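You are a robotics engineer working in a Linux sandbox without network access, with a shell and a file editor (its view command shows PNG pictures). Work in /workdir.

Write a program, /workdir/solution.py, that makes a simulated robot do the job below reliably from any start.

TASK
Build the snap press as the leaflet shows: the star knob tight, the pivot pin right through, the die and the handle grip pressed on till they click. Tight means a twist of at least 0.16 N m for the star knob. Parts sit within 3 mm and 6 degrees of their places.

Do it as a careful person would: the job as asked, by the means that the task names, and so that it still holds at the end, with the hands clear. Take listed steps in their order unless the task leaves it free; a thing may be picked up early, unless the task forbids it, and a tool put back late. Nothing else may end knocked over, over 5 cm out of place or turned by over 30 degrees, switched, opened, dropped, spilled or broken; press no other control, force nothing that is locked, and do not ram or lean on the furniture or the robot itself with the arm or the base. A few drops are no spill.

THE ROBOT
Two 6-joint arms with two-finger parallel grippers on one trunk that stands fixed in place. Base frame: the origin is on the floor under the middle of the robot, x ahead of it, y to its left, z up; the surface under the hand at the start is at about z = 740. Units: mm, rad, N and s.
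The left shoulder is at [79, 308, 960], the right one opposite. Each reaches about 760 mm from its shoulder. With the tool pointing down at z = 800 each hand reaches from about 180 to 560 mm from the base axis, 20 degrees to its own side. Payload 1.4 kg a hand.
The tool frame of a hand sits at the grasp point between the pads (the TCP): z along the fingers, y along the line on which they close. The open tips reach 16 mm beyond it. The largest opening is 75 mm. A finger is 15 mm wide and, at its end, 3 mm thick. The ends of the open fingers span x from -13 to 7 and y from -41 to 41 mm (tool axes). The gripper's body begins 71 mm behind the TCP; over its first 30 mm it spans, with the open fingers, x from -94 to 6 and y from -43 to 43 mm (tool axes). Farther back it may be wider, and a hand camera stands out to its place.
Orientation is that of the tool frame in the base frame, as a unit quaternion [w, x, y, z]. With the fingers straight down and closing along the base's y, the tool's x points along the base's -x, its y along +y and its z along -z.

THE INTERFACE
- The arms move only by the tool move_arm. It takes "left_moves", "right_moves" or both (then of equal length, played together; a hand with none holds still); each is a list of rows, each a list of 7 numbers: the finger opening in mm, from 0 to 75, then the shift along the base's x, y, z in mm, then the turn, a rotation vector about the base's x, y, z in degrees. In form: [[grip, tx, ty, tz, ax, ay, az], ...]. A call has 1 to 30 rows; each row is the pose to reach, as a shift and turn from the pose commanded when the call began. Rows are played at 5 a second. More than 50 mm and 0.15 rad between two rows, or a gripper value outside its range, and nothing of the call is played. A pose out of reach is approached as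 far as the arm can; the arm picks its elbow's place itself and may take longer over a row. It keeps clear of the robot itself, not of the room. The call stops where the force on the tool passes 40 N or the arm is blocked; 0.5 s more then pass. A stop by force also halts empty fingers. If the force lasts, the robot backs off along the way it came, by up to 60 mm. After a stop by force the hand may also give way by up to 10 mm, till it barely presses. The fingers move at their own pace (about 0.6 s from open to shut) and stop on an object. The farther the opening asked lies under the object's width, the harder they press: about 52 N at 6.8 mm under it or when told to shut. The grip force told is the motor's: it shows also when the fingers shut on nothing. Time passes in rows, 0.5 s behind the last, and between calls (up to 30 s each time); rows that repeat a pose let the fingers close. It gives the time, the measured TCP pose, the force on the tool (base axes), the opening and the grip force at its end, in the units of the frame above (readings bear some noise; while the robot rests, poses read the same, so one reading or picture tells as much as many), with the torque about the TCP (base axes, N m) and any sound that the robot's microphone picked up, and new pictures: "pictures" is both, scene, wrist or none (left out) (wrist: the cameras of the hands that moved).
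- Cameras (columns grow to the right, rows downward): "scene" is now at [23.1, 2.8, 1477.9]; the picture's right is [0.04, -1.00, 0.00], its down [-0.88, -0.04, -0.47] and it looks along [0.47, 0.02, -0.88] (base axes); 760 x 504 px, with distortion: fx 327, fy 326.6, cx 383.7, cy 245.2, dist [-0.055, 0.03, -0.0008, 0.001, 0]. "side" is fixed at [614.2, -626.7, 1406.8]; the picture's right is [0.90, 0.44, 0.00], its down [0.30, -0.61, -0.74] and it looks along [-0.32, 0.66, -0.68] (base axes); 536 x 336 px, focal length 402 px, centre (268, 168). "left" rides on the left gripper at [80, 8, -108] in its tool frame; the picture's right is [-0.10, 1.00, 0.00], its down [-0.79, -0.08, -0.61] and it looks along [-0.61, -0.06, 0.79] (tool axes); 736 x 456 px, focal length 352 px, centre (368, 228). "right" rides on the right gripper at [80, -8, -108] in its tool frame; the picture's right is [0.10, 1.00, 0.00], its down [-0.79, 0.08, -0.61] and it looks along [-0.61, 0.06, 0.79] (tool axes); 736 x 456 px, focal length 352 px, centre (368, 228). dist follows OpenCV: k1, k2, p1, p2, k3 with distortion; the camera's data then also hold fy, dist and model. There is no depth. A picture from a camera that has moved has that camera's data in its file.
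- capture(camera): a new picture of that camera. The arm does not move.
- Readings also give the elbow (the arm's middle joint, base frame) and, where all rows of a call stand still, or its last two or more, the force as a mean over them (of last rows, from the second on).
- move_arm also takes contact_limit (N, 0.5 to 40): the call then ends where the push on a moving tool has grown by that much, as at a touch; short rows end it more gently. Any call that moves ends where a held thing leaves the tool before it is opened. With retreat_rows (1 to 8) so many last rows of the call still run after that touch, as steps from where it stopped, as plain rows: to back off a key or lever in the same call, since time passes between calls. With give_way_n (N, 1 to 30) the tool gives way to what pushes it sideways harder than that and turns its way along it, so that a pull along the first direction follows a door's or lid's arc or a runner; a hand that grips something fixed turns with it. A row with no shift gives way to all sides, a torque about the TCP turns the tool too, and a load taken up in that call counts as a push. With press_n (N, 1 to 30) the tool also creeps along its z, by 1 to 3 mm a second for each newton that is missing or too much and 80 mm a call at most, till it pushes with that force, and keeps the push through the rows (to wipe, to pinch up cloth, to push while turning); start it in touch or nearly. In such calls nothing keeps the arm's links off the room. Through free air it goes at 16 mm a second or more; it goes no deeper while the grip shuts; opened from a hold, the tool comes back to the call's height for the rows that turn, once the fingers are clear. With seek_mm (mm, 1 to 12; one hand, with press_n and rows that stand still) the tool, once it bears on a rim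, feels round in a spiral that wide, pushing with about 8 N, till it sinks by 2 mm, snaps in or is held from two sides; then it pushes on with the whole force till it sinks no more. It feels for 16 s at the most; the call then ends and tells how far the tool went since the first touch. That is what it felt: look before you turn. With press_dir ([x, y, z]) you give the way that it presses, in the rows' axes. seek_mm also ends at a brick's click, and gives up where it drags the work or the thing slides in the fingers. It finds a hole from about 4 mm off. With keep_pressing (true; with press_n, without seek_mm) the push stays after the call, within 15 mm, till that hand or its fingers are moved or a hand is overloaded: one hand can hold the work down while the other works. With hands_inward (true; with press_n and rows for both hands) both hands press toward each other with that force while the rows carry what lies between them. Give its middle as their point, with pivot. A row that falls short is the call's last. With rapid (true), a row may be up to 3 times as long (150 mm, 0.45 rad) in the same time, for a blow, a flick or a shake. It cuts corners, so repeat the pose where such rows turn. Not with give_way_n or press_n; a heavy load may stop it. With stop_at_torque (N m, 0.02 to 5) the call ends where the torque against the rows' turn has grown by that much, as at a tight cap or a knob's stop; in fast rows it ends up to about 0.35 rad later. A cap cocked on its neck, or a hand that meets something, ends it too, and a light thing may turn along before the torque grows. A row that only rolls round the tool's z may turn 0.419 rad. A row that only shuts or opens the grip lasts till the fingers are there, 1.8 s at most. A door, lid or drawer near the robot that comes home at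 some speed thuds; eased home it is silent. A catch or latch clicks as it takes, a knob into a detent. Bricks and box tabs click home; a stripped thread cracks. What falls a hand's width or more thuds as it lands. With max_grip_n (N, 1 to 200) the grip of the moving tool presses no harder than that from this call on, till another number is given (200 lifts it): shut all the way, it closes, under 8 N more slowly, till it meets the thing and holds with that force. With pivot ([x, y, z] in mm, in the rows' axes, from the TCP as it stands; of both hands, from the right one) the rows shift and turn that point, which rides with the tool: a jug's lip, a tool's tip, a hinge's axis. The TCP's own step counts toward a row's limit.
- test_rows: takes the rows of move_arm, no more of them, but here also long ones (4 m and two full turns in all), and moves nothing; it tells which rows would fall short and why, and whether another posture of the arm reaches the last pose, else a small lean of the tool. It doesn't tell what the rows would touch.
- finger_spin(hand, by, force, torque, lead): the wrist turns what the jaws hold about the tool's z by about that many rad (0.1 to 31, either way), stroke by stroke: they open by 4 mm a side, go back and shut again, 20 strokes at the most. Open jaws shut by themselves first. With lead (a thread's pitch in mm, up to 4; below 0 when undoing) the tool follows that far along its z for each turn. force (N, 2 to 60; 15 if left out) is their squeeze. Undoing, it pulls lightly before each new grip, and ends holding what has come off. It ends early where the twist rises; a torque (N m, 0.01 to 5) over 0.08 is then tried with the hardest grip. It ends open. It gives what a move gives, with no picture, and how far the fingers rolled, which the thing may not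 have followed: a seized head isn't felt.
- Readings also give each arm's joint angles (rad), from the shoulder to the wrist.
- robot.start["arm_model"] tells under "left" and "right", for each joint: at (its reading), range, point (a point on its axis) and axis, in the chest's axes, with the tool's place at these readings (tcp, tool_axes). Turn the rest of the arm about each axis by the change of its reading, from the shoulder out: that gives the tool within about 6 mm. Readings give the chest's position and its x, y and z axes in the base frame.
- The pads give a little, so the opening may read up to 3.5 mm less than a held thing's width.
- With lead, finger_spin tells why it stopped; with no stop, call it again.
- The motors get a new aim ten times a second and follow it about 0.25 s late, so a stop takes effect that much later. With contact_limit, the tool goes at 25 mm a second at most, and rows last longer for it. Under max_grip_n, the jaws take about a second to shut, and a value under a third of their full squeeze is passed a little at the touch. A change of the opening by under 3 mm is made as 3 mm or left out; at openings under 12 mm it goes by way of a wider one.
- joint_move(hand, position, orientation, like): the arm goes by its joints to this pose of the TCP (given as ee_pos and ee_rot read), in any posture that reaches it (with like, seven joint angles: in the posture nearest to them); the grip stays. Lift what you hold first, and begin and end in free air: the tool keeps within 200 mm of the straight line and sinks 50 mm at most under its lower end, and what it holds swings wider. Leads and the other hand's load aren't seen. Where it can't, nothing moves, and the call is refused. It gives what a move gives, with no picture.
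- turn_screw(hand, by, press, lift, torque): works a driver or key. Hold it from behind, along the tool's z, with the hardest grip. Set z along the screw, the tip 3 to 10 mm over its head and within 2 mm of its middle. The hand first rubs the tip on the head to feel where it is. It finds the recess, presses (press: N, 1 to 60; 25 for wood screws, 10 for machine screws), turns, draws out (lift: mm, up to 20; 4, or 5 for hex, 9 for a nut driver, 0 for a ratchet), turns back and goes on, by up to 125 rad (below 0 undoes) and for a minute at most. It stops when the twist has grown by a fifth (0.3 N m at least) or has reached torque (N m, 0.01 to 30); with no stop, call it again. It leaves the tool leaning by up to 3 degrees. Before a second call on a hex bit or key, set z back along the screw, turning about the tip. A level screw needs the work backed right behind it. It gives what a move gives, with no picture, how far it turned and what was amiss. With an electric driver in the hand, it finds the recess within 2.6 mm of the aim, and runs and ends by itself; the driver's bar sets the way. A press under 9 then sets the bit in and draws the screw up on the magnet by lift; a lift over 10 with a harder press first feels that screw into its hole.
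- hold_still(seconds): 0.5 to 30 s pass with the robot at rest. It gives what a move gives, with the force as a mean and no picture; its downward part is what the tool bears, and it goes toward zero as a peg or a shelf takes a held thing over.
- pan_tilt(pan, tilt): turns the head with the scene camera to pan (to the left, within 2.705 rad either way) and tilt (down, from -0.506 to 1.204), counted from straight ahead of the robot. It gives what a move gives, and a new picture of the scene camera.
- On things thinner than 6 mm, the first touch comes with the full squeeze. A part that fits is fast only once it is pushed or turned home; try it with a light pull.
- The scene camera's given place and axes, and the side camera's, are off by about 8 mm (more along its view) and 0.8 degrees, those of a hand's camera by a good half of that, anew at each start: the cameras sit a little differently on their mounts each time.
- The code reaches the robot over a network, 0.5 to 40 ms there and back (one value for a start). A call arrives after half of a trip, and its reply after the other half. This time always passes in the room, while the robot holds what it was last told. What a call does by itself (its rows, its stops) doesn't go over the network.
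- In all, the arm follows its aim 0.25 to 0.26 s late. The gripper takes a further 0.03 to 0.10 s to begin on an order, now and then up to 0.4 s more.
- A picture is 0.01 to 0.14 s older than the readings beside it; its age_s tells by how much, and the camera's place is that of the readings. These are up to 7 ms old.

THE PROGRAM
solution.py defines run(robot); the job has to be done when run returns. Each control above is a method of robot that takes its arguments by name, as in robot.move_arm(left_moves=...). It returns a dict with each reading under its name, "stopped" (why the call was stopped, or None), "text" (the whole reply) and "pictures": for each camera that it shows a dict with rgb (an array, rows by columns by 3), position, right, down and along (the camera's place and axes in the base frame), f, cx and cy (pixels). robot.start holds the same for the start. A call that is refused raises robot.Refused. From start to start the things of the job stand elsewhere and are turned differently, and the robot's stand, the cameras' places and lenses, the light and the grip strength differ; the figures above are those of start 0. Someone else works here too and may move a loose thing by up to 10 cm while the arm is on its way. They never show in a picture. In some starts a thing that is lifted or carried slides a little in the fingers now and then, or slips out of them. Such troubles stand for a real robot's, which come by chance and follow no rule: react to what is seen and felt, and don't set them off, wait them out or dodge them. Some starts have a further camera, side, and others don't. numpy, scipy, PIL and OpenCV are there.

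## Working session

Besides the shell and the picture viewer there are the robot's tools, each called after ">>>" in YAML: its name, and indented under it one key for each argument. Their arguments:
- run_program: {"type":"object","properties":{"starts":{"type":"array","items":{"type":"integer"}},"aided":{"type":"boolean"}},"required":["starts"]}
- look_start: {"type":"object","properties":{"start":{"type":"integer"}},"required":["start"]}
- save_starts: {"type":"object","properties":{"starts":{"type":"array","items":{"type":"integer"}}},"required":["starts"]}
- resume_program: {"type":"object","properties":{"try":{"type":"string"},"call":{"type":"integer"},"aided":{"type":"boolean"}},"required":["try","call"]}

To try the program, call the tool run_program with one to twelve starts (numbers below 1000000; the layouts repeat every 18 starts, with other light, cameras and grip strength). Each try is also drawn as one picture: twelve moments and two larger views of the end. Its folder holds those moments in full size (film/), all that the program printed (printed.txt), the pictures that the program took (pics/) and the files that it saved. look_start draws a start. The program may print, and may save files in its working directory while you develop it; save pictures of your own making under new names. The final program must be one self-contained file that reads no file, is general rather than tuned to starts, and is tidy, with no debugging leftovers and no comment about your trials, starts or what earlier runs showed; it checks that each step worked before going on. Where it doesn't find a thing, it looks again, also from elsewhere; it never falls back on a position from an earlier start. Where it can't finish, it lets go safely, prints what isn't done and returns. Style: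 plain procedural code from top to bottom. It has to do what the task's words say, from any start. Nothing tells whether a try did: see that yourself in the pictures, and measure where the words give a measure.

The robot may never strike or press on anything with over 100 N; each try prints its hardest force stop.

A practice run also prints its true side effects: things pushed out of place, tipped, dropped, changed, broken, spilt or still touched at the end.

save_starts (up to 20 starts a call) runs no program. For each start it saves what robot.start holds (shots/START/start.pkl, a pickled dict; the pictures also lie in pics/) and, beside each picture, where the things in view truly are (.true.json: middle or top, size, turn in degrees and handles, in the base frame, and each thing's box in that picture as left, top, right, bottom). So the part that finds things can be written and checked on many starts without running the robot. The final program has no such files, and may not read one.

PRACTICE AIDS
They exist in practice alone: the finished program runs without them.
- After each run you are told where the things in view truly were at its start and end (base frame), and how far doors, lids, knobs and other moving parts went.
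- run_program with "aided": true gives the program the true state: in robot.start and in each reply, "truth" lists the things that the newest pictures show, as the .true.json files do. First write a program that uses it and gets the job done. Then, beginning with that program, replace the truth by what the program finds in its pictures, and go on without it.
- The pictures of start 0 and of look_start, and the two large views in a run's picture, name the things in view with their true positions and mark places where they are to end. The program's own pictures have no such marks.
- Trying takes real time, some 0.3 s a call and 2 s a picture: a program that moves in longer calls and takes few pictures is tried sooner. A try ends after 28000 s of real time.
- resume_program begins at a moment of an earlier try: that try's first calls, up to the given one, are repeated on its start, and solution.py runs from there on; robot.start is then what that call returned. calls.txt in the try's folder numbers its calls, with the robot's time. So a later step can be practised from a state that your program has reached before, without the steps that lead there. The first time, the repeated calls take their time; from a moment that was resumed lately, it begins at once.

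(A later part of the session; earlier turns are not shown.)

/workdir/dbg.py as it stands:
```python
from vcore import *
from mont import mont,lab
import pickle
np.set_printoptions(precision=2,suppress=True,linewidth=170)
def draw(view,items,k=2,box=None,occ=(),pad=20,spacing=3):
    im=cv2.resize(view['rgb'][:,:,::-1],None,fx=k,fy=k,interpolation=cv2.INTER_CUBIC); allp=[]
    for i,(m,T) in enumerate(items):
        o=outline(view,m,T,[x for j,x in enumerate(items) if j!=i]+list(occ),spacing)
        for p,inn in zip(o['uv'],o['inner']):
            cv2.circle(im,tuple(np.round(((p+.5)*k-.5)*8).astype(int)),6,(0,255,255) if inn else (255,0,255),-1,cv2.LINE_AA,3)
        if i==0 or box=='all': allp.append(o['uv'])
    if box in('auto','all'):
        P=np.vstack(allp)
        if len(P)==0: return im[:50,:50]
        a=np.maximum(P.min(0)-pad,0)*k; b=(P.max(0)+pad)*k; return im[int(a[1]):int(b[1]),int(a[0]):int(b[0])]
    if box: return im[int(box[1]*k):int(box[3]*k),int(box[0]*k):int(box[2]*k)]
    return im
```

```bash
cd /workdir && cat f_head.py f_small.py shapefit.py summ.py; python3 summ.py
```

```text
from shapefit import *
HP=dict(y0=-22,y1=120,bw=18,bh=28,br=7,bf=1.2,t0=51,t1=81,tw=19,sw=8,fl=52,th=87,tf=1.2,hy=66,hz=68,hr=4.2,qw=12.2,oy=100,ro=11,ri=9.3,rh=32)
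def head(p):
    o=[solid(slab(-p['bw'],p['bw'],p['y0'],p['y1'],0,p['bh'],p['br'],p['bf']),'green'),
       solid(slab(-p['sw']-1,p['sw']+1,p['t0'],p['t1'],p['bh']-2,p['fl']),'green',True),
       solid(lathe([(p['ro'],p['bh']),(p['ro'],p['rh'])],0,p['oy']),'steel'),
       mark(ring(p['ri'],p['rh'],0,p['oy']),[0,0,1],'dark'),
       mark(oblong(-p['qw'],p['qw'],-p['qw'],p['qw'],p['bh']),[0,0,1],'dark')]
    for s in(-1,1):
        a,b=sorted((s*p['sw'],s*p['tw']))
        o.append(solid(slab(a,b,p['t0'],p['t1'],p['bh']-2,p['th'],p['tf']+.3,p['tf']),'green'))
        c=ring(p['hr'],0,p['hy'],p['hz'],16)
        o.append(mark(np.c_[np.full(16,s*p['tw']),c[:,:2]],[s,0,0],'dark'))
        o.append(mark(np.c_[np.full(16,s*p['sw']),c[:,:2]],[-s,0,0],'dark'))
    return o
if __name__=='__main__':
    L=pickle.load(open('runs/005_start12/log.pkl','rb'))
    W=pose(rz(24+90),[321,-6,749])@pose(None,[0,-49,0]); F=rough_fingers(); data=[]
    m=build(head(HP))
    for i in (0,1,2,3,4,5,6,7,23,24,25,26):
        h=L[i][1]; v=make_view(L[i][2]['pictures'][h]); occ=[(F,inv(cam_in_tool(h)))]
        T=shift_to(v,m,inv(v['T'])@W,'green'); T,s,H=fit1(v,m,T,occ); data.append([v,T,occ]); print(i,s,gap(v['T'],W@inv(T))*[1,1,1,57.3,57.3,57.3])
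    P=shapefit(head,HP,[k for k in HP if k not in('y0','y1')],data,((10,6),(10,4),(8,4),(8,3),(6,2.5),(5,1.6),(4,1.1),(4,.9),(4,.8),(4,.8)))
    m=build(head(P))
    mont([lab(draw(v,[(m,T)],1.45,(200,0,545,220),occ),i) for i,(v,T,occ) in enumerate(data)],3,'v/b.png')
    pickle.dump(data,open('v/hdata.pkl','wb'))
from shapefit import *
import sys
def pin(p): return [solid(lathe([(p['rt'],0),(p['r'],p['zt']),(p['r'],p['zh'])],n=16),'brass'),solid(lathe([(p['rh'],p['zh']),(p['rh'],49.2),(p['rh']-.8,50)]),'brass')]
PIN=dict(rt=1.5,r=3.6,zt=4,zh=36,rh=7.5)
def die(p): return [solid(lathe([(p['rt'],0),(p['r'],p['zt']),(p['r'],p['zh'])],n=16),'brass'),solid(lathe([(11,p['zh']),(11,24-p['c']),(11-p['c'],24)]),'brass')]
DIE=dict(rt=3,r=5.2,zt=3,zh=11,c=1)
def ram(p): return [solid(lathe([(p['rt'],0),(p['r'],p['zt']),(p['r'],p['zh'])]),'steel'),solid(lathe([(p['rh'],p['zh']),(p['rh'],90-p['c']),(p['rh']-p['c'],90)]),'steel')]
RAM=dict(rt=5,r=8,zt=5,zh=80,rh=14.5,c=1)
def grip(p): return [solid(lathe([(p['r0'],0),(p['r0'],p['z0']),(p['r1'],p['z1'])]),'red'),solid(lathe([(p['r1'],p['z1']),(p['r2'],p['z2']),(p['r3'],p['z3']),(p['r4'],100)]),'red'),mark(ring(p['rb'],0),[0,0,-1],'dark')]
GRIP=dict(r0=11.4,z0=6,r1=10.4,z1=12,r2=11.3,z2=50,r3=11.5,z3=92,r4=7,rb=6)
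def spring(p): return [solid(lathe([(p['r']-1,0),(p['r'],1.2),(p['r'],18.8),(p['r']-1,20)]),'steel'),mark(ring(p['ri'],19),[0,0,1],'dark')]
SPRING=dict(r=14,ri=11.3)
def hexa(a,b,z):
    t=np.radians((np.arange(6)[:,None]*60+[-7,7]).ravel()); return np.c_[a*np.cos(t),a*np.sin(t),np.full(12,z)]
def knob(p): return [solid(np.vstack([hexa(p['r0'],0,p['z0']),hexa(p['r'],0,p['z1']),hexa(p['r'],0,p['z2']),hexa(p['r3'],0,23)]),'black'),solid(lathe([(p['rc'],0),(p['rc'],p['z0'])]),'black'),mark(ring(p['rb'],23),[0,0,1],'brass'),mark(ring(p['ri'],23,n=16),[0,0,1],'dark')]
KNOB=dict(r0=16,z0=6,r=17,z1=8,z2=20,r3=16,rc=14,rb=7,ri=4)
def lever(p):
    # x: thickness, y: length from the hole, z: up
    S=np.array([[0,0,1],[1,0,0],[0,1,0.]])
    Y=np.array([[1,0,0],[0,0,1],[0,1,0.]])
    o=[solid(slab(p['y0'],p['y1'],-12,12,-p['w'],p['w'],p['r'])@S.T,'black'),
       solid(lathe([(p['rn'],p['y1']),(p['rn'],p['c0'])],n=16)@Y,'steel'),
       solid(lathe([(p['rc'],p['c0']),(p['rc'],p['c1'])])@Y,'steel'),
       solid(lathe([(p['rs'],p['c1']),(p['rs'],p['y0']+134-p['zt']),(p['rt'],p['y0']+134)],n=16)@Y,'steel')]
    for s in(-1,1):
        o.append(mark(ring(p['hr'],s*p['w'],0,p['hz'],16)@S.T,[s,0,0],'any'))
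    return o
LEVER=dict(y0=-13,y1=60,w=6,r=4,rn=5.5,c0=72,c1=77,rc=9,rs=5.2,zt=4,rt=3.5,hr=4.1,hz=0)
def search(v,m,T,occ,reach=48):
    o=outline(v,m,T,occ,4); best=[]
    c=apply(T,m['V'].mean(0))
    for dx in range(-reach,reach+1,8):
        for dy in range(-reach,reach+1,8):
            T1=pose(rot([-dy/352,dx/352,0]))@T
            T2,s,H=fit1(v,m,T1,occ,((7,(4,2.5,1.5)),),np.diag(1/np.array([3,3,3,.03,.03,.03])**2)); best.append((s,T2))
    return max(best,key=lambda x:x[0])[1]
if __name__=='__main__':
    L=pickle.load(open('runs/005_start12/log.pkl','rb')); F=rough_fingers(); ims=[]
    for name,mk,P,W in [('pin',pin,PIN,pose(ry(-90),[375,-230,767])),('die',die,DIE,pose(None,[340,373,749])),('spring',spring,SPRING,pose(None,[351,276,749])),
        ('knob',knob,KNOB,pose(rz(38),[299,-93,749])),('grip',grip,GRIP,pose(rx(-90),[435,220,766])),('lever',lever,LEVER,pose(None,[430,-241,769])),('ram',ram,RAM,pose(rz(-2)@rx(85),[586,182,751])@pose(None,[0,0,-45]))]:
        m=build(mk(P)); data=[]
        for i,l in enumerate(L):
            if l[0]!=name or i==10: continue
            h=l[1]; v=make_view(l[2]['pictures'][h]); occ=[(F,inv(cam_in_tool(h)))]
            T=search(v,m,inv(v['T'])@W,occ,32); T,s,H=fit1(v,m,T,occ,((8,(4,3,2)),(5,(2,1.2,1)))); data.append([v,T,occ])
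        print(name); P=shapefit(mk,P,list(P),data,psig=1.5); m=build(mk(P))
        for v,T,occ in data:
            im=draw(v,[(m,T)],3,'auto',occ,10); k=min(250/im.shape[0],300/im.shape[1]); ims.append(cv2.resize(im,None,fx=k,fy=k,interpolation=cv2.INTER_AREA))
    mont(ims,5,'v/a.png')
from dbg import *
def silhouette(view,model,T,paint=None,k=1):
    h,w=view['rgb'].shape[:2]; m=np.zeros((h//k,w//k),np.uint8)
    sols=sorted(model['solids'],key=lambda s:-apply(T,s['mid'])[2])
    for s in sols:
        Xc=apply(T,s['V'])
        if Xc[:,2].min()<15: continue
        P=cv2.convexHull(np.round(((project(view,Xc)+.5)/k-.5)*8).astype(np.int32))
        cv2.fillConvexPoly(m,P,1 if paint is None or PAINTS[s['paint']]==paint else 0,cv2.LINE_8,3)
    return m
def shift_to(view,model,T,paint,reach=60):
    m=silhouette(view,model,T,paint).astype(np.float32)
    sc=paint_score(view['img'],paint).astype(np.float32)-.5
    k=m-.6*(cv2.dilate(m,np.ones((13,13)))-m)
    S=cv2.matchTemplate(cv2.copyMakeBorder(sc,reach,reach,reach,reach,0),k,cv2.TM_CCORR)
    x,y=np.array(cv2.minMaxLoc(S)[3])-reach
    ys,xs=np.nonzero(m); c=np.array([xs.mean(),ys.mean()])
    a=unit(np.r_[(c-view['c'])/view['f'],1]); b=unit(np.r_[(c+[x,y]-view['c'])/view['f'],1])
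    return pose(rot(np.cross(a,b)))@T
def fit1(view,model,T,occ=(),sched=((16,(8,6,4)),(10,(4,3,2)),(5,(2,1.2,1))),prior=None):
    T0=T.copy(); W=np.diag(1/np.array([15,15,15,.1,.1,.1])**2) if prior is None else prior
    for reach,sig in sched:
        o=outline(view,model,T,occ)
        if len(o['X'])<5: return T,0,W
        c=find_edges(view,o,reach)
        for s in sig:
            for _ in range(3):
                r,w,J,p=pull(view,o,c,T,s); w=w/(s*s+1)
                H=J.T@(J*w[:,None])+W
                T=T@step(np.linalg.solve(H,J.T@(w*r)-W@gap(T0,T)))
    return T,p.mean(),H
def shapefit(make,par,free,data,rounds=((6,2.5),(5,1.6),(4,1.1),(4,.9),(4,.8)),psig=3.):
    """data: list of [view,T,occ]; updates T in place"""
    par=dict(par); p0=np.array([par[k] for k in free])
    for reach,s in rounds:
        m=build(make(par)); dV=[]
        for k in free:
            q=dict(par); q[k]+=.02; dV.append((np.vstack([i['V'] for i in make(q)])-m['V'])/.02)
        dV=np.array(dV); obs=[]
        for v,T,occ in data:
            o=outline(v,m,T,occ,3); e=m['E'][o['e']]
            o['dX']=dV[:,e[:,0]]*(1-o['t'][:,None])+dV[:,e[:,1]]*o['t'][:,None]
            obs.append((o,find_edges(v,o,reach)))
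        for it in range(4):
            n=len(free); Hs=np.eye(n)/psig**2; gs=-(np.array([par[k] for k in free])-p0)/psig**2; back=[]; sc=[]
            for d,(o,c) in zip(data,obs):
                r,w,J,p=pull(d[0],o,c,d[1],s); sc.append(p.mean())
                Jp=np.einsum('ij,kij->ik',J[:,:3],o['dX'])
                A=J.T@(J*w[:,None])+np.diag(1/np.array([5,5,5,.05,.05,.05])**2); B=J.T@(Jp*w[:,None]); ga=J.T@(w*r)
                Ai=np.linalg.inv(A); Hs+=Jp.T@(Jp*w[:,None])-B.T@Ai@B; gs+=Jp.T@(w*r)-B.T@Ai@ga; back.append((Ai,B,ga))
            dp=np.linalg.solve(Hs,gs)
            for k,x in zip(free,dp): par[k]+=x
            for d,(o,c),(Ai,B,ga) in zip(data,obs,back):
                d[1]=d[1]@step(Ai@(ga-B@dp)); o['X']=o['X']+np.einsum('k,kij->ij',dp,o['dX'])
    sd=np.sqrt(np.diag(np.linalg.inv(Hs)))
    print(' '.join(f'{k}={par[k]:.2f}({x:.2f})' for k,x in zip(free,sd))); print('score',np.mean(sc).round(2),np.min(sc).round(2))
    return par
def rough_fingers(g=75):
    out=[]
    for s in(-1,1):
        P=[[x,s*(g/2+t),z] for x,t,z in[(8,-3,17),(8,5,17),(-6,-3,17),(-6,5,17),(-10,25,-70),(10,-3,-70),(-90,-3,-70),(-90,25,-70),(10,25,-70)]]
        out.append(solid(P,'finger'))
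    out.append(solid(slab(-94,6,-60,60,-110,-71),'finger'))
    return build(out)
def cam_in_tool(h):
    s=1 if h=='left' else -1
    a=unit([-.61,-.06*s,.79]); r=np.array([-.0985*s,.995,0]); r=unit(r-a*(a@r))
    return pose(np.array([r,np.cross(a,r),a]).T,[80,8*s,-108])
import json,glob,pickle
names=["snap press work board","snap press base","press head","return spring","press ram","press lever","pivot pin","lower die","star knob","handle grip"]
for s in range(18):
    T={}
    for f in glob.glob(f'shots/{s}/pics/*.true.json'):
        for t in json.load(open(f))['things']: T[t['name']]=t
    d=pickle.load(open(f'shots/{s}/start.pkl','rb'))
    print('==',s,list(d['pictures']),d['left_ee_pos'],d['right_ee_pos'],d['chest position'],d['head pan, tilt'])
    for n in names:
        if n in T:
            t=T[n]; print('  ',n.ljust(22),t['centre'],t['size'],t['yaw'],t['tilt'],t['foot_top_z'])
    print('   others',[n for n in T if n not in names])
== 0 ['scene', 'right', 'left', 'side'] [293.3, 415.9, 980.5] [279.9, -181.1, 1022.3] [0.0, 0.1, 960.1] [0.04, 1.084]
   snap press work board  [385.0, -50.0, 759.0] [660.0, 280.0, 39.0] -90.0 0 [740.0, 779.0]
   snap press base        [435.0, -48.0, 814.0] [205.0, 84.0, 130.0] -90.0 0 [749.0, 879.0]
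   press head             [593.0, 30.0, 759.0] [142.0, 38.0, 87.0] -91.0 90 [740.0, 778.0]
   return spring          [246.0, 8.0, 759.0] [28.0, 28.0, 20.0] 43.0 0 [749.0, 769.0]
   press ram              [453.0, 107.0, 794.0] [29.0, 29.0, 90.0] 150.0 0 [749.0, 839.0]
   press lever            [380.0, -287.0, 769.0] [24.0, 18.0, 134.0] 76.0 90 [757.0, 781.0]
   pivot pin              [300.0, -330.0, 767.0] [15.0, 15.0, 50.0] -90.0 90 [759.0, 775.0]
   lower die              [318.0, 301.0, 752.0] [22.0, 22.0, 24.0] -86.0 0 [740.0, 764.0]
   star knob              [232.0, -187.0, 756.0] [34.0, 34.0, 23.0] -174.0 23 [738.0, 774.0]
   handle grip            [385.0, 170.0, 766.0] [23.0, 23.0, 100.0] 177.0 90 [755.0, 778.0]
   others ['coiled strap', 'folded orange pouch', 'pink mailer right inner wall', 'folded green pouch', 'pink mailer right wall top', 'pink mailer right outer wall']
== 1 ['scene', 'right', 'left', 'side'] [273.8, 11.0, 983.3] [298.4, -257.6, 982.1] [0.1, -0.1, 959.9] [-0.115, 1.1]
   snap press work board  [385.0, 0.0, 759.0] [660.0, 280.0, 39.0] -90.0 0 [740.0, 779.0]
   snap press base        [435.0, 3.0, 814.0] [205.0, 84.0, 130.0] -90.0 0 [749.0, 879.0]
   press head             [505.0, -245.0, 792.0] [142.0, 38.0, 87.0] 60.0 0 [749.0, 836.0]
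   return spring          [231.0, 110.0, 754.0] [28.0, 28.0, 20.0] 146.0 21 [738.0, 771.0]
   press ram              [219.0, 14.0, 785.0] [29.0, 29.0, 90.0] -63.0 0 [740.0, 830.0]
   press lever            [380.0, -237.0, 769.0] [24.0, 18.0, 134.0] 72.0 90 [757.0, 781.0]
   pivot pin              [300.0, -280.0, 767.0] [15.0, 15.0, 50.0] -90.0 90 [759.0, 775.0]
   lower die              [337.0, 272.0, 761.0] [22.0, 22.0, 24.0] 30.0 0 [749.0, 773.0]
   star knob              [226.0, -129.0, 751.0] [34.0, 34.0, 23.0] 75.0 0 [740.0, 763.0]
   handle grip            [385.0, 220.0, 766.0] [23.0, 23.0, 100.0] 177.0 90 [755.0, 778.0]
   others []
== 2 ['scene', 'right', 'left', 'side'] [261.8, 75.1, 1026.3] [330.4, -215.7, 981.7] [-0.0, -0.1, 960.1] [0.284, 1.068]
   snap press work board  [435.0, 100.0, 759.0] [660.0, 280.0, 39.0] -90.0 0 [740.0, 779.0]
   snap press base        [485.0, 102.0, 814.0] [205.0, 84.0, 130.0] -90.0 0 [749.0, 879.0]
   press head             [603.0, -182.0, 787.0] [142.0, 38.0, 87.0] -103.0 26 [740.0, 835.0]
   return spring          [289.0, 479.0, 750.0] [28.0, 28.0, 20.0] 97.0 0 [740.0, 760.0]
   press ram              [568.0, 52.0, 794.0] [29.0, 29.0, 90.0] 127.0 0 [749.0, 839.0]
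   press lever            [430.0, -137.0, 769.0] [24.0, 18.0, 134.0] 73.0 90 [757.0, 781.0]
   pivot pin              [350.0, -180.0, 767.0] [15.0, 15.0, 50.0] -90.0 90 [759.0, 775.0]
   lower die              [364.0, 450.0, 752.0] [22.0, 22.0, 24.0] -76.0 0 [740.0, 764.0]
   star knob              [406.0, 8.0, 760.0] [34.0, 34.0, 23.0] -76.0 0 [749.0, 772.0]
   handle grip            [435.0, 320.0, 766.0] [23.0, 23.0, 100.0] 177.0 90 [755.0, 778.0]
   others []
== 3 ['scene', 'right', 'left', 'side'] [270.6, 38.8, 982.6] [273.9, -284.0, 982.0] [-0.1, 0.0, 960.0] [-0.106, 1.049]
   snap press work board  [435.0, 0.0, 759.0] [660.0, 280.0, 39.0] -90.0 0 [740.0, 779.0]
   snap press base        [485.0, 2.0, 814.0] [205.0, 84.0, 130.0] -90.0 0 [749.0, 879.0]
   press head             [521.0, -291.0, 792.0] [142.0, 38.0, 87.0] -90.0 0 [749.0, 836.0]
   return spring          [305.0, 113.0, 759.0] [28.0, 28.0, 20.0] -7.0 0 [749.0, 769.0]
   press ram              [299.0, 50.0, 794.0] [29.0, 29.0, 90.0] -144.0 0 [749.0, 839.0]
   press lever            [430.0, -237.0, 769.0] [24.0, 18.0, 134.0] 76.0 90 [757.0, 781.0]
   pivot pin              [350.0, -280.0, 767.0] [15.0, 15.0, 50.0] -90.0 90 [759.0, 775.0]
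   lower die              [366.0, 316.0, 761.0] [22.0, 22.0, 24.0] -179.0 0 [749.0, 773.0]
   star knob              [264.0, -138.0, 756.0] [34.0, 34.0, 23.0] -76.0 90 [733.0, 778.0]
   handle grip            [435.0, 220.0, 766.0] [23.0, 23.0, 100.0] 177.0 90 [755.0, 778.0]
   others []
== 4 ['scene', 'right', 'left', 'side'] [314.4, 108.1, 982.6] [334.1, -210.6, 981.7] [-0.0, -0.1, 960.0] [0.138, 1.044]
   snap press work board  [435.0, 0.0, 759.0] [660.0, 280.0, 39.0] -90.0 0 [740.0, 779.0]
   snap press base        [485.0, 2.0, 814.0] [205.0, 84.0, 130.0] -90.0 0 [749.0, 879.0]
   press head             [572.0, -143.0, 792.0] [142.0, 38.0, 87.0] -99.0 0 [749.0, 836.0]
   return spring          [303.0, 2.0, 759.0] [28.0, 28.0, 20.0] -112.0 0 [749.0, 769.0]
   press ram              [519.0, 298.0, 794.0] [29.0, 29.0, 90.0] -19.0 0 [749.0, 839.0]
   press lever            [430.0, -237.0, 769.0] [24.0, 18.0, 134.0] 71.0 90 [757.0, 781.0]
   pivot pin              [350.0, -280.0, 767.0] [15.0, 15.0, 50.0] -90.0 90 [759.0, 775.0]
   lower die              [362.0, 314.0, 761.0] [22.0, 22.0, 24.0] -107.0 0 [749.0, 773.0]
   star knob              [381.0, -223.0, 760.0] [34.0, 34.0, 23.0] -46.0 0 [749.0, 772.0]
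   handle grip            [435.0, 220.0, 766.0] [23.0, 23.0, 100.0] 177.0 90 [755.0, 778.0]
   others []
== 5 ['scene', 'right', 'left', 'side'] [297.5, 150.9, 1006.6] [301.7, -137.5, 981.6] [0.1, -0.1, 960.0] [0.094, 1.009]
   snap press work board  [485.0, 100.0, 759.0] [660.0, 280.0, 39.0] -90.0 0 [740.0, 779.0]
   snap press base        [535.0, 103.0, 814.0] [205.0, 84.0, 130.0] -90.0 0 [749.0, 879.0]
   press head             [346.0, 83.0, 792.0] [142.0, 38.0, 87.0] -108.0 0 [749.0, 836.0]
   return spring          [555.0, 380.0, 759.0] [28.0, 28.0, 20.0] 64.0 0 [749.0, 769.0]
   press ram              [611.0, 138.0, 794.0] [29.0, 29.0, 90.0] 148.0 0 [749.0, 839.0]
   press lever            [480.0, -137.0, 769.0] [24.0, 18.0, 134.0] 81.0 90 [757.0, 781.0]
   pivot pin              [400.0, -180.0, 767.0] [15.0, 15.0, 50.0] -90.0 90 [759.0, 775.0]
   lower die              [416.0, 412.0, 761.0] [22.0, 22.0, 24.0] -5.0 0 [749.0, 773.0]
   star knob              [363.0, -97.0, 760.0] [34.0, 34.0, 23.0] 48.0 0 [749.0, 772.0]
   handle grip            [485.0, 320.0, 766.0] [23.0, 23.0, 100.0] 177.0 90 [755.0, 778.0]
   others []
== 6 ['scene', 'right', 'left', 'side'] [256.9, 466.0, 1022.0] [254.9, -95.5, 1004.4] [-0.1, 0.1, 960.0] [0.314, 1.026]
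   snap press work board  [435.0, 150.0, 759.0] [660.0, 280.0, 39.0] -90.0 0 [740.0, 779.0]
   snap press base        [485.0, 153.0, 814.0] [205.0, 84.0, 130.0] -90.0 0 [749.0, 879.0]
   press head             [610.0, -93.0, 790.0] [142.0, 38.0, 87.0] 179.0 5 [740.0, 839.0]
   return spring          [355.0, 546.0, 750.0] [28.0, 28.0, 20.0] 23.0 0 [740.0, 760.0]
   press ram              [563.0, 208.0, 794.0] [29.0, 29.0, 90.0] 50.0 0 [749.0, 839.0]
   press lever            [430.0, -87.0, 769.0] [24.0, 18.0, 134.0] 71.0 90 [757.0, 781.0]
   pivot pin              [350.0, -130.0, 767.0] [15.0, 15.0, 50.0] -90.0 90 [759.0, 775.0]
   lower die              [392.0, 492.0, 749.0] [22.0, 22.0, 24.0] 117.0 57 [731.0, 767.0]
   star knob              [340.0, -75.0, 760.0] [34.0, 34.0, 23.0] -135.0 0 [749.0, 772.0]
   handle grip            [435.0, 370.0, 766.0] [23.0, 23.0, 100.0] 177.0 90 [755.0, 778.0]
   others ['coiled strap', 'folded orange pouch']
== 7 ['scene', 'right', 'left', 'side'] [291.6, 411.5, 980.4] [316.4, -239.4, 981.6] [0.1, -0.0, 959.9] [0.028, 1.049]
   snap press work board  [435.0, 50.0, 759.0] [660.0, 280.0, 39.0] -90.0 0 [740.0, 779.0]
   snap press base        [485.0, 53.0, 814.0] [205.0, 84.0, 130.0] -90.0 0 [749.0, 879.0]
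   press head             [563.0, -268.0, 792.0] [142.0, 38.0, 87.0] -53.0 0 [749.0, 836.0]
   return spring          [358.0, 97.0, 759.0] [28.0, 28.0, 20.0] 57.0 0 [749.0, 769.0]
   press ram              [385.0, 177.0, 794.0] [29.0, 29.0, 90.0] -143.0 0 [749.0, 839.0]
   press lever            [430.0, -187.0, 769.0] [24.0, 18.0, 134.0] 72.0 90 [757.0, 781.0]
   pivot pin              [350.0, -230.0, 767.0] [15.0, 15.0, 50.0] -90.0 90 [759.0, 775.0]
   lower die              [278.0, 357.0, 752.0] [22.0, 22.0, 24.0] -162.0 0 [740.0, 764.0]
   star knob              [277.0, -205.0, 751.0] [34.0, 34.0, 23.0] -124.0 0 [740.0, 763.0]
   handle grip            [435.0, 270.0, 766.0] [23.0, 23.0, 100.0] 178.0 90 [755.0, 778.0]
   others ['coiled strap', 'folded orange pouch', 'folded green pouch', 'pink mailer right inner wall']
== 8 ['scene', 'right', 'left', 'side'] [254.6, 475.1, 980.6] [310.8, -123.4, 981.6] [0.1, 0.2, 960.1] [0.148, 1.021]
   snap press work board  [485.0, 100.0, 759.0] [660.0, 280.0, 39.0] -90.0 0 [740.0, 779.0]
   snap press base        [535.0, 103.0, 814.0] [205.0, 84.0, 130.0] -90.0 0 [749.0, 879.0]
   press head             [384.0, -77.0, 792.0] [142.0, 38.0, 87.0] -18.0 0 [749.0, 836.0]
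   return spring          [331.0, 318.0, 754.0] [28.0, 28.0, 20.0] -31.0 21 [738.0, 771.0]
   press ram              [608.0, 286.0, 794.0] [29.0, 29.0, 90.0] 141.0 0 [749.0, 839.0]
   press lever            [480.0, -137.0, 769.0] [24.0, 18.0, 134.0] 80.0 90 [757.0, 781.0]
   pivot pin              [400.0, -180.0, 767.0] [15.0, 15.0, 50.0] -90.0 90 [759.0, 775.0]
   lower die              [430.0, 429.0, 761.0] [22.0, 22.0, 24.0] -153.0 0 [749.0, 773.0]
   star knob              [426.0, -1.0, 760.0] [34.0, 34.0, 23.0] 22.0 0 [749.0, 772.0]
   handle grip            [485.0, 320.0, 766.0] [23.0, 23.0, 100.0] 177.0 90 [755.0, 778.0]
   others ['coiled strap', 'folded orange pouch']
== 9 ['scene', 'right', 'left', 'side'] [297.7, 402.3, 980.3] [313.0, -239.9, 981.9] [0.2, -0.1, 960.0] [-0.002, 1.012]
   snap press work board  [485.0, 50.0, 759.0] [660.0, 280.0, 39.0] -90.0 0 [740.0, 779.0]
   snap press base        [535.0, 53.0, 814.0] [205.0, 84.0, 130.0] -90.0 0 [749.0, 879.0]
   press head             [400.0, -318.0, 787.0] [142.0, 38.0, 87.0] 11.0 16 [740.0, 834.0]
   return spring          [315.0, 298.0, 750.0] [28.0, 28.0, 20.0] 102.0 0 [740.0, 760.0]
   press ram              [623.0, -15.0, 794.0] [29.0, 29.0, 90.0] -128.0 0 [749.0, 839.0]
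   press lever            [480.0, -187.0, 769.0] [24.0, 18.0, 134.0] 76.0 90 [757.0, 781.0]
   pivot pin              [400.0, -230.0, 767.0] [15.0, 15.0, 50.0] -90.0 90 [759.0, 775.0]
   lower die              [358.0, 378.0, 761.0] [22.0, 22.0, 24.0] -152.0 0 [749.0, 773.0]
   star knob              [376.0, -136.0, 760.0] [34.0, 34.0, 23.0] -66.0 0 [749.0, 772.0]
   handle grip            [485.0, 270.0, 766.0] [23.0, 23.0, 100.0] 177.0 90 [755.0, 778.0]
   others ['coiled strap', 'folded orange pouch']
== 10 ['scene', 'right', 'left', 'side'] [300.4, 143.9, 981.9] [255.5, -99.4, 1003.7] [0.1, 0.1, 960.1] [0.227, 1.051]
   snap press work board  [435.0, 150.0, 759.0] [660.0, 280.0, 39.0] -90.0 0 [740.0, 779.0]
   snap press base        [485.0, 152.0, 814.0] [205.0, 84.0, 130.0] -90.0 0 [749.0, 879.0]
   press head             [554.0, -107.0, 792.0] [142.0, 38.0, 87.0] -108.0 0 [749.0, 836.0]
   return spring          [280.0, 238.0, 750.0] [28.0, 28.0, 20.0] -90.0 0 [740.0, 760.0]
   press ram              [332.0, 213.0, 794.0] [29.0, 29.0, 90.0] 153.0 0 [749.0, 839.0]
   press lever            [430.0, -87.0, 769.0] [24.0, 18.0, 134.0] 74.0 90 [757.0, 781.0]
   pivot pin              [350.0, -130.0, 767.0] [15.0, 15.0, 50.0] -90.0 90 [759.0, 775.0]
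   lower die              [361.0, 457.0, 761.0] [22.0, 22.0, 24.0] 100.0 0 [749.0, 773.0]
   star knob              [324.0, -78.0, 760.0] [34.0, 34.0, 23.0] -86.0 0 [749.0, 772.0]
   handle grip            [435.0, 370.0, 766.0] [23.0, 23.0, 100.0] 177.0 90 [755.0, 778.0]
   others []
== 11 ['scene', 'right', 'left', 'side'] [272.1, 28.7, 982.7] [276.7, -277.3, 982.1] [-0.1, -0.1, 959.9] [-0.101, 1.143]
   snap press work board  [385.0, 0.0, 759.0] [660.0, 280.0, 39.0] -90.0 0 [740.0, 779.0]
   snap press base        [435.0, 2.0, 814.0] [205.0, 84.0, 130.0] -90.0 0 [749.0, 879.0]
   press head             [311.0, -405.0, 783.0] [142.0, 38.0, 87.0] -151.0 0 [740.0, 827.0]
   return spring          [234.0, 113.0, 755.0] [28.0, 28.0, 20.0] -118.0 25 [738.0, 772.0]
   press ram              [375.0, 315.0, 794.0] [29.0, 29.0, 90.0] -110.0 0 [749.0, 839.0]
   press lever            [380.0, -237.0, 769.0] [24.0, 18.0, 134.0] 78.0 90 [757.0, 781.0]
   pivot pin              [300.0, -280.0, 767.0] [15.0, 15.0, 50.0] -90.0 90 [759.0, 775.0]
   lower die              [286.0, 298.0, 761.0] [22.0, 22.0, 24.0] 47.0 0 [749.0, 773.0]
   star knob              [286.0, -163.0, 760.0] [34.0, 34.0, 23.0] 50.0 0 [749.0, 772.0]
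   handle grip            [385.0, 220.0, 766.0] [23.0, 23.0, 100.0] 177.0 90 [755.0, 778.0]
   others ['snap press leaflet']
== 12 ['scene', 'right', 'left', 'side'] [311.7, 118.9, 982.6] [307.1, -131.0, 981.4] [-0.0, 0.1, 960.0] [0.112, 1.066]
   snap press work board  [435.0, 50.0, 759.0] [660.0, 280.0, 39.0] -90.0 0 [740.0, 779.0]
   snap press base        [485.0, 53.0, 814.0] [205.0, 84.0, 130.0] -90.0 0 [749.0, 879.0]
   press head             [321.0, -6.0, 792.0] [142.0, 38.0, 87.0] 24.0 0 [749.0, 836.0]
   return spring          [351.0, 276.0, 759.0] [28.0, 28.0, 20.0] -105.0 0 [749.0, 769.0]
   press ram              [586.0, 182.0, 751.0] [29.0, 29.0, 90.0] -2.0 85 [727.0, 775.0]
   press lever            [430.0, -187.0, 769.0] [24.0, 18.0, 134.0] 83.0 90 [757.0, 781.0]
   pivot pin              [350.0, -230.0, 767.0] [15.0, 15.0, 50.0] -90.0 90 [759.0, 775.0]
   lower die              [340.0, 373.0, 761.0] [22.0, 22.0, 24.0] -36.0 0 [749.0, 773.0]
   star knob              [299.0, -93.0, 760.0] [34.0, 34.0, 23.0] 38.0 0 [749.0, 772.0]
   handle grip            [435.0, 270.0, 766.0] [23.0, 23.0, 100.0] 177.0 90 [755.0, 778.0]
   others []
== 13 ['scene', 'right', 'left', 'side'] [301.1, 145.7, 1006.9] [303.9, -136.3, 981.6] [-0.1, -0.0, 960.0] [-0.04, 1.077]
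   snap press work board  [435.0, 50.0, 759.0] [660.0, 280.0, 39.0] -90.0 0 [740.0, 779.0]
   snap press base        [485.0, 53.0, 814.0] [205.0, 84.0, 130.0] -90.0 0 [749.0, 879.0]
   press head             [640.0, 26.0, 759.0] [142.0, 38.0, 87.0] -91.0 90 [740.0, 778.0]
   return spring          [286.0, 184.0, 755.0] [28.0, 28.0, 20.0] 117.0 28 [738.0, 773.0]
   press ram              [547.0, 196.0, 794.0] [29.0, 29.0, 90.0] -94.0 0 [749.0, 839.0]
   press lever            [430.0, -187.0, 769.0] [24.0, 18.0, 134.0] 76.0 90 [757.0, 781.0]
   pivot pin              [350.0, -230.0, 767.0] [15.0, 15.0, 50.0] -90.0 90 [759.0, 775.0]
   lower die              [308.0, 308.0, 761.0] [22.0, 22.0, 24.0] -174.0 0 [749.0, 773.0]
   star knob              [337.0, -110.0, 760.0] [34.0, 34.0, 23.0] 71.0 0 [749.0, 772.0]
   handle grip            [435.0, 270.0, 766.0] [23.0, 23.0, 100.0] 177.0 90 [755.0, 778.0]
   others []
== 14 ['scene', 'right', 'left', 'side'] [267.3, 52.7, 983.2] [329.0, -217.8, 981.7] [-0.1, -0.0, 959.8] [0.389, 1.201]
   snap press work board  [385.0, 0.0, 759.0] [660.0, 280.0, 39.0] -90.0 0 [740.0, 779.0]
   snap press base        [435.0, 2.0, 814.0] [205.0, 84.0, 130.0] -90.0 0 [749.0, 879.0]
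   press head             [446.0, -198.0, 792.0] [142.0, 38.0, 87.0] 103.0 0 [749.0, 836.0]
   return spring          [514.0, 152.0, 759.0] [28.0, 28.0, 20.0] -79.0 0 [749.0, 769.0]
   press ram              [337.0, 385.0, 785.0] [29.0, 29.0, 90.0] -48.0 0 [740.0, 830.0]
   press lever            [380.0, -237.0, 769.0] [24.0, 18.0, 134.0] 74.0 90 [757.0, 781.0]
   pivot pin              [300.0, -280.0, 767.0] [15.0, 15.0, 50.0] -90.0 90 [759.0, 775.0]
   lower die              [239.0, 241.0, 752.0] [22.0, 22.0, 24.0] -34.0 0 [740.0, 764.0]
   star knob              [355.0, -129.0, 760.0] [34.0, 34.0, 23.0] -61.0 0 [749.0, 772.0]
   handle grip            [385.0, 220.0, 766.0] [23.0, 23.0, 100.0] 177.0 90 [755.0, 778.0]
   others ['snap press leaflet']
== 15 ['scene', 'right', 'left', 'side'] [254.6, 96.7, 1018.3] [298.9, -147.7, 981.8] [-0.0, 0.1, 960.1] [0.197, 1.009]
   snap press work board  [535.0, 50.0, 759.0] [660.0, 280.0, 39.0] -90.0 0 [740.0, 779.0]
   snap press base        [585.0, 53.0, 814.0] [205.0, 84.0, 130.0] -90.0 0 [749.0, 879.0]
   press head             [422.0, -14.0, 792.0] [142.0, 38.0, 87.0] -66.0 0 [749.0, 836.0]
   return spring          [761.0, 323.0, 750.0] [28.0, 28.0, 20.0] -3.0 0 [740.0, 760.0]
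   press ram              [370.0, 193.0, 785.0] [29.0, 29.0, 90.0] -31.0 0 [740.0, 830.0]
   press lever            [530.0, -187.0, 769.0] [24.0, 18.0, 134.0] 82.0 90 [757.0, 781.0]
   pivot pin              [450.0, -230.0, 767.0] [15.0, 15.0, 50.0] -90.0 90 [759.0, 775.0]
   lower die              [370.0, 347.0, 752.0] [22.0, 22.0, 24.0] 62.0 0 [740.0, 764.0]
   star knob              [473.0, -179.0, 760.0] [34.0, 34.0, 23.0] -134.0 0 [749.0, 772.0]
   handle grip            [535.0, 270.0, 766.0] [23.0, 23.0, 100.0] 177.0 90 [755.0, 778.0]
   others []
== 16 ['scene', 'right', 'left', 'side'] [310.8, 119.3, 982.0] [291.8, -162.5, 981.7] [0.0, 0.1, 960.0] [0.204, 0.967]
   snap press work board  [435.0, 50.0, 759.0] [660.0, 280.0, 39.0] -90.0 0 [740.0, 779.0]
   snap press base        [485.0, 53.0, 814.0] [205.0, 84.0, 130.0] -90.0 0 [749.0, 879.0]
   press head             [549.0, -161.0, 792.0] [142.0, 38.0, 87.0] -56.0 0 [749.0, 836.0]
   return spring          [361.0, -27.0, 759.0] [28.0, 28.0, 20.0] -147.0 0 [749.0, 769.0]
   press ram              [324.0, 419.0, 751.0] [29.0, 29.0, 90.0] 45.0 85 [730.0, 773.0]
   press lever            [430.0, -187.0, 769.0] [24.0, 18.0, 134.0] 73.0 90 [757.0, 781.0]
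   pivot pin              [350.0, -230.0, 767.0] [15.0, 15.0, 50.0] -90.0 90 [759.0, 775.0]
   lower die              [380.0, 285.0, 760.0] [22.0, 22.0, 24.0] -155.0 90 [746.0, 773.0]
   star knob              [363.0, -178.0, 760.0] [34.0, 34.0, 23.0] 97.0 0 [749.0, 772.0]
   handle grip            [435.0, 270.0, 766.0] [23.0, 23.0, 100.0] 177.0 90 [755.0, 778.0]
   others []
== 17 ['scene', 'right', 'left', 'side'] [303.3, 133.9, 1013.0] [297.4, -149.5, 981.4] [-0.2, -0.0, 960.1] [0.14, 1.072]
   snap press work board  [435.0, 100.0, 759.0] [660.0, 280.0, 39.0] -90.0 0 [740.0, 779.0]
   snap press base        [485.0, 103.0, 814.0] [205.0, 84.0, 130.0] -90.0 0 [749.0, 879.0]
   press head             [561.0, -170.0, 792.0] [142.0, 38.0, 87.0] -71.0 0 [749.0, 836.0]
   return spring          [555.0, 249.0, 759.0] [28.0, 28.0, 20.0] 98.0 0 [749.0, 769.0]
   press ram              [270.0, 253.0, 785.0] [29.0, 29.0, 90.0] -15.0 0 [740.0, 830.0]
   press lever            [430.0, -137.0, 769.0] [24.0, 18.0, 134.0] 71.0 90 [757.0, 781.0]
   pivot pin              [350.0, -180.0, 767.0] [15.0, 15.0, 50.0] -90.0 90 [759.0, 775.0]
   lower die              [277.0, 386.0, 752.0] [22.0, 22.0, 24.0] -20.0 0 [740.0, 764.0]
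   star knob              [274.0, -145.0, 751.0] [34.0, 34.0, 23.0] -99.0 0 [740.0, 763.0]
   handle grip            [435.0, 320.0, 766.0] [23.0, 23.0, 100.0] 178.0 90 [755.0, 778.0]
   others []
```

View /workdir/start0/pics/000_scene.png

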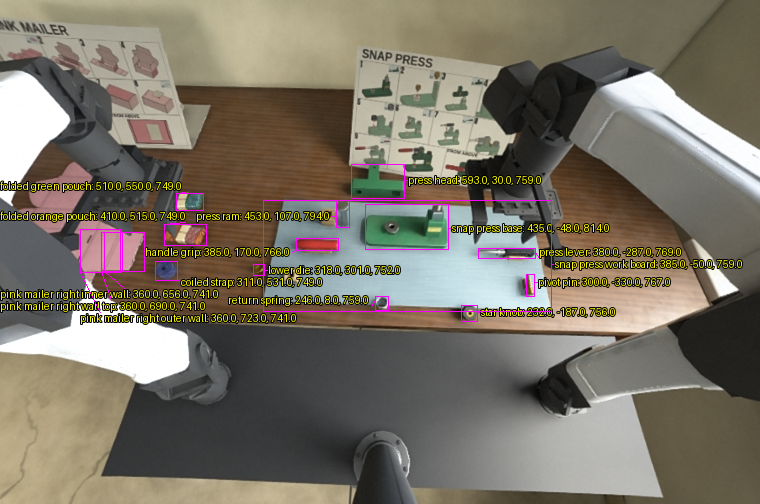

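```bash
cd /workdir && ls -la v pics runs runs/005_start12 runs/007_start7 | head -120; cat f_base.py; cat body.py
```

```text
pics:
total 8
drwxr-xr-x 2 agent agent 4096 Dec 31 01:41 .
drwxr-xr-x 7 agent agent 4096 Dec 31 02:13 ..

runs:
total 48
drwxr-xr-x 12 agent agent 4096 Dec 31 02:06 .
drwxr-xr-x  7 agent agent 4096 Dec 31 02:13 ..
drwxr-xr-x  3 agent agent 4096 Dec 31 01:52 002_start1
drwxr-xr-x  4 agent agent 4096 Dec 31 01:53 003_start11
drwxr-xr-x  4 agent agent 4096 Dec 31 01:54 004_start11
drwxr-xr-x  4 agent agent 4096 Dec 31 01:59 005_start12
drwxr-xr-x  4 agent agent 4096 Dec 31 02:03 006_start14
drwxr-xr-x  4 agent agent 4096 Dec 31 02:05 006_start3
drwxr-xr-x  4 agent agent 4096 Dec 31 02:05 006_start4
drwxr-xr-x  4 agent agent 4096 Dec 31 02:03 006_start7
drwxr-xr-x  4 agent agent 4096 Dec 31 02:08 007_start14
drwxr-xr-x  4 agent agent 4096 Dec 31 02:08 007_start7

runs/005_start12:
total 47128
drwxr-xr-x  4 agent agent     4096 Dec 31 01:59 .
drwxr-xr-x 12 agent agent     4096 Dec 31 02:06 ..
-rw-r--r--  1 agent agent     3667 Jan  1  1970 calls.txt
drwxr-xr-x  2 agent agent     4096 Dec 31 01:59 film
-rw-r--r--  1 agent agent  1606254 Jan  1  1970 film.png
-rw-r--r--  1 agent agent 46603949 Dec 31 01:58 log.pkl
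drwxr-xr-x  2 agent agent     4096 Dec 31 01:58 pics
-rw-r--r--  1 agent agent    15606 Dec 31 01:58 printed.txt
-rw-r--r--  1 agent agent     4733 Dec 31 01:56 solution.py

runs/007_start7:
total 78988
drwxr-xr-x  4 agent agent     4096 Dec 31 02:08 .
drwxr-xr-x 12 agent agent     4096 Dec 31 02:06 ..
-rw-r--r--  1 agent agent     3069 Jan  1  1970 calls.txt
drwxr-xr-x  2 agent agent     4096 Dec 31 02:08 film
-rw-r--r--  1 agent agent  1530169 Jan  1  1970 film.png
-rw-r--r--  1 agent agent 79314323 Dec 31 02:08 log.pkl
drwxr-xr-x  2 agent agent     4096 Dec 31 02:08 pics
-rw-r--r--  1 agent agent     4498 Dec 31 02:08 printed.txt
-rw-r--r--  1 agent agent     5293 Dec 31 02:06 solution.py

v:
total 135100
drwxr-xr-x 2 agent agent     4096 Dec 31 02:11 .
drwxr-xr-x 7 agent agent     4096 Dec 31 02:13 ..
-rw-r--r-- 1 agent agent  1712791 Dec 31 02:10 a.png
-rw-r--r-- 1 agent agent  2344469 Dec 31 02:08 b.png
-rw-r--r-- 1 agent agent 60424424 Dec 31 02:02 bdata.pkl
-rw-r--r-- 1 agent agent     6802 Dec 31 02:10 fing.pkl
-rw-r--r-- 1 agent agent 60424424 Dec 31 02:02 hdata.pkl
-rw-r--r-- 1 agent agent  1227724 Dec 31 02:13 kin.pkl
-rw-r--r-- 1 agent agent  1681820 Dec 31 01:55 l0.png
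-rw-r--r-- 1 agent agent  1723915 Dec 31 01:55 l1.png
-rw-r--r-- 1 agent agent  1640072 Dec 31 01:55 l2.png
-rw-r--r-- 1 agent agent  2322005 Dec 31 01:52 m0.png
-rw-r--r-- 1 agent agent  2380363 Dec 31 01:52 m1.png
-rw-r--r-- 1 agent agent  2418476 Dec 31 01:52 m2.png
from shapefit import *
BP=dict(pg=2,ph=14,pr=10,pf=2,py=-65,cx=18,cy=20,ch=82,cr=3,cf=2,qw=11.5,qh=110,qc=2.5,qz=3.5,sr=4,sh=130,ay=35,ar=17,ah=28,hr=5.8,l0=42,l1=62,lw=15,px=42,y0=-100,y1=105)
def base(p):
    y=p['py']
    return [solid(slab(-p['px'],p['px'],p['y0'],p['y1'],0,p['ph'],p['pr'],p['pf'],p['pg']),'green'),
      solid(slab(-p['cx'],p['cx'],y-p['cy'],y+p['cy'],p['ph']-2,p['ch'],p['cr'],p['cf']),'green'),
      solid(np.vstack([oblong(-w,w,y-w,y+w,z) for w,z in((p['qw'],p['ch']),(p['qw'],p['qh']-p['qz']),(p['qw']-p['qc'],p['qh']))]),'steel',True),
      solid(lathe([(p['sr'],p['qh']),(p['sr'],p['sh']-1.5),(p['sr']-1.3,p['sh'])],0,y,16),'steel'),
      solid(lathe([(p['ar'],p['ph']),(p['ar'],p['ah'])],0,p['ay']),'steel',True),
      mark(ring(p['hr'],p['ah'],0,p['ay']),[0,0,1],'dark'),
      mark([[-p['cx'],y+a*p['lw'],z] for a,z in((-1,p['l0']),(1,p['l0']),(1,p['l1']),(-1,p['l1']))],[-1,0,0],'label')]
if __name__=='__main__':
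    L=pickle.load(open('runs/005_start12/log.pkl','rb'))
    W=pose(None,[485,50,749]); F=rough_fingers(); data=[]
    m=build(base(BP))
    for i in (21,22,27,28,29,30,31,32,33,4,5,23):
        h=L[i][1]; v=make_view(L[i][2]['pictures'][h]); occ=[(F,inv(cam_in_tool(h)))]
        T=shift_to(v,m,inv(v['T'])@W,'green'); T,s,H=fit1(v,m,T,occ); data.append([v,T,occ]); print(i,s,gap(v['T'],W@inv(T))*[1,1,1,57.3,57.3,57.3])
    mont([lab(draw(v,[(m,T)],1.4,(180,0,540,280),occ),i) for i,(v,T,occ) in enumerate(data)],3,'v/a.png')
    pickle.dump(data,open('v/bdata.pkl','wb'))
def snap(h,name):
    r=S['robot'].capture(camera=h); S['log'].append((name,h,r,{k:v for k,v in S['last'].items() if k!='pictures'},{a:dict(S[a]) for a in('left','right')}))
def run(robot):
    init(robot)
    T={t['name']:t for t in robot.start['truth']} if isinstance(robot.start['truth'],list) else None
    B=np.array(T['snap press work board']['centre'])+[50,0,30]
    rng=np.random.default_rng(int(B[0]+B[1]))
    home={'left':([230,470,970],rz(45)@ry(-5)@DOWN),'right':([230,-470,970],rz(-45)@ry(-5)@DOWN)}
    for h in home: goto(h,*home[h])
    for tilt in(0.9,1.1):
        r=robot.pan_tilt(pan=0.05,tilt=tilt); S['log'].append(('scene','scene',r,None,None))
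    for h,s in(('left',1),('right',-1)):
        n=0
        while n<22:
            az=rng.uniform(-130,40)*s; lean=rng.uniform(-15,45); d=rng.uniform(200,420)
            p,R=viewpose(B+[0,rng.uniform(-130,200)*s,0],az,lean,d); R=R@rx(rng.uniform(-20,20))
            cam=p+R@[80,0,-108]
            if p[2]<915 or cam[2]<940 or p[0]>B[0]+40 or p[1]*s<-80 or ik(h,p,R)[1]<.08: continue
            p0,R0=S[h]['p'],S[h]['R']; w=Rot.from_matrix(R@R0.T).as_rotvec()
            if min(ik(h,p0+(p-p0)*t,rv(w*t)@R0)[1] for t in np.linspace(0,1,12))<.03: continue
            g=[75,75,50,30,15,0][n%6]
            goto(h,p,R,g=g,hold=2); snap(h,'cal'); n+=1
            if n%5==0:
                for k in range(2):
                    goto(h,p+rng.normal(0,2,3),R,hold=2); snap(h,'small')
        goto(h,[300,250*s,960],ry(-10)@DOWN,g=75)
        goto(h,*home[h])
    for az,lean,g in((0,0,75),(-45,0,75),(-90,0,75),(-90,0,30),(45,0,40),(0,-30,40),(80,0,0),(80,0,60)):
        goto('left',[330,120,950],rz(az)@ry(-lean)@DOWN,g=g,hold=3)
        p,R=viewpose([335,120,975],90,55,215)
        goto('right',p,R,hold=2); snap('right','other'); snap('left','own')
    dump()
```

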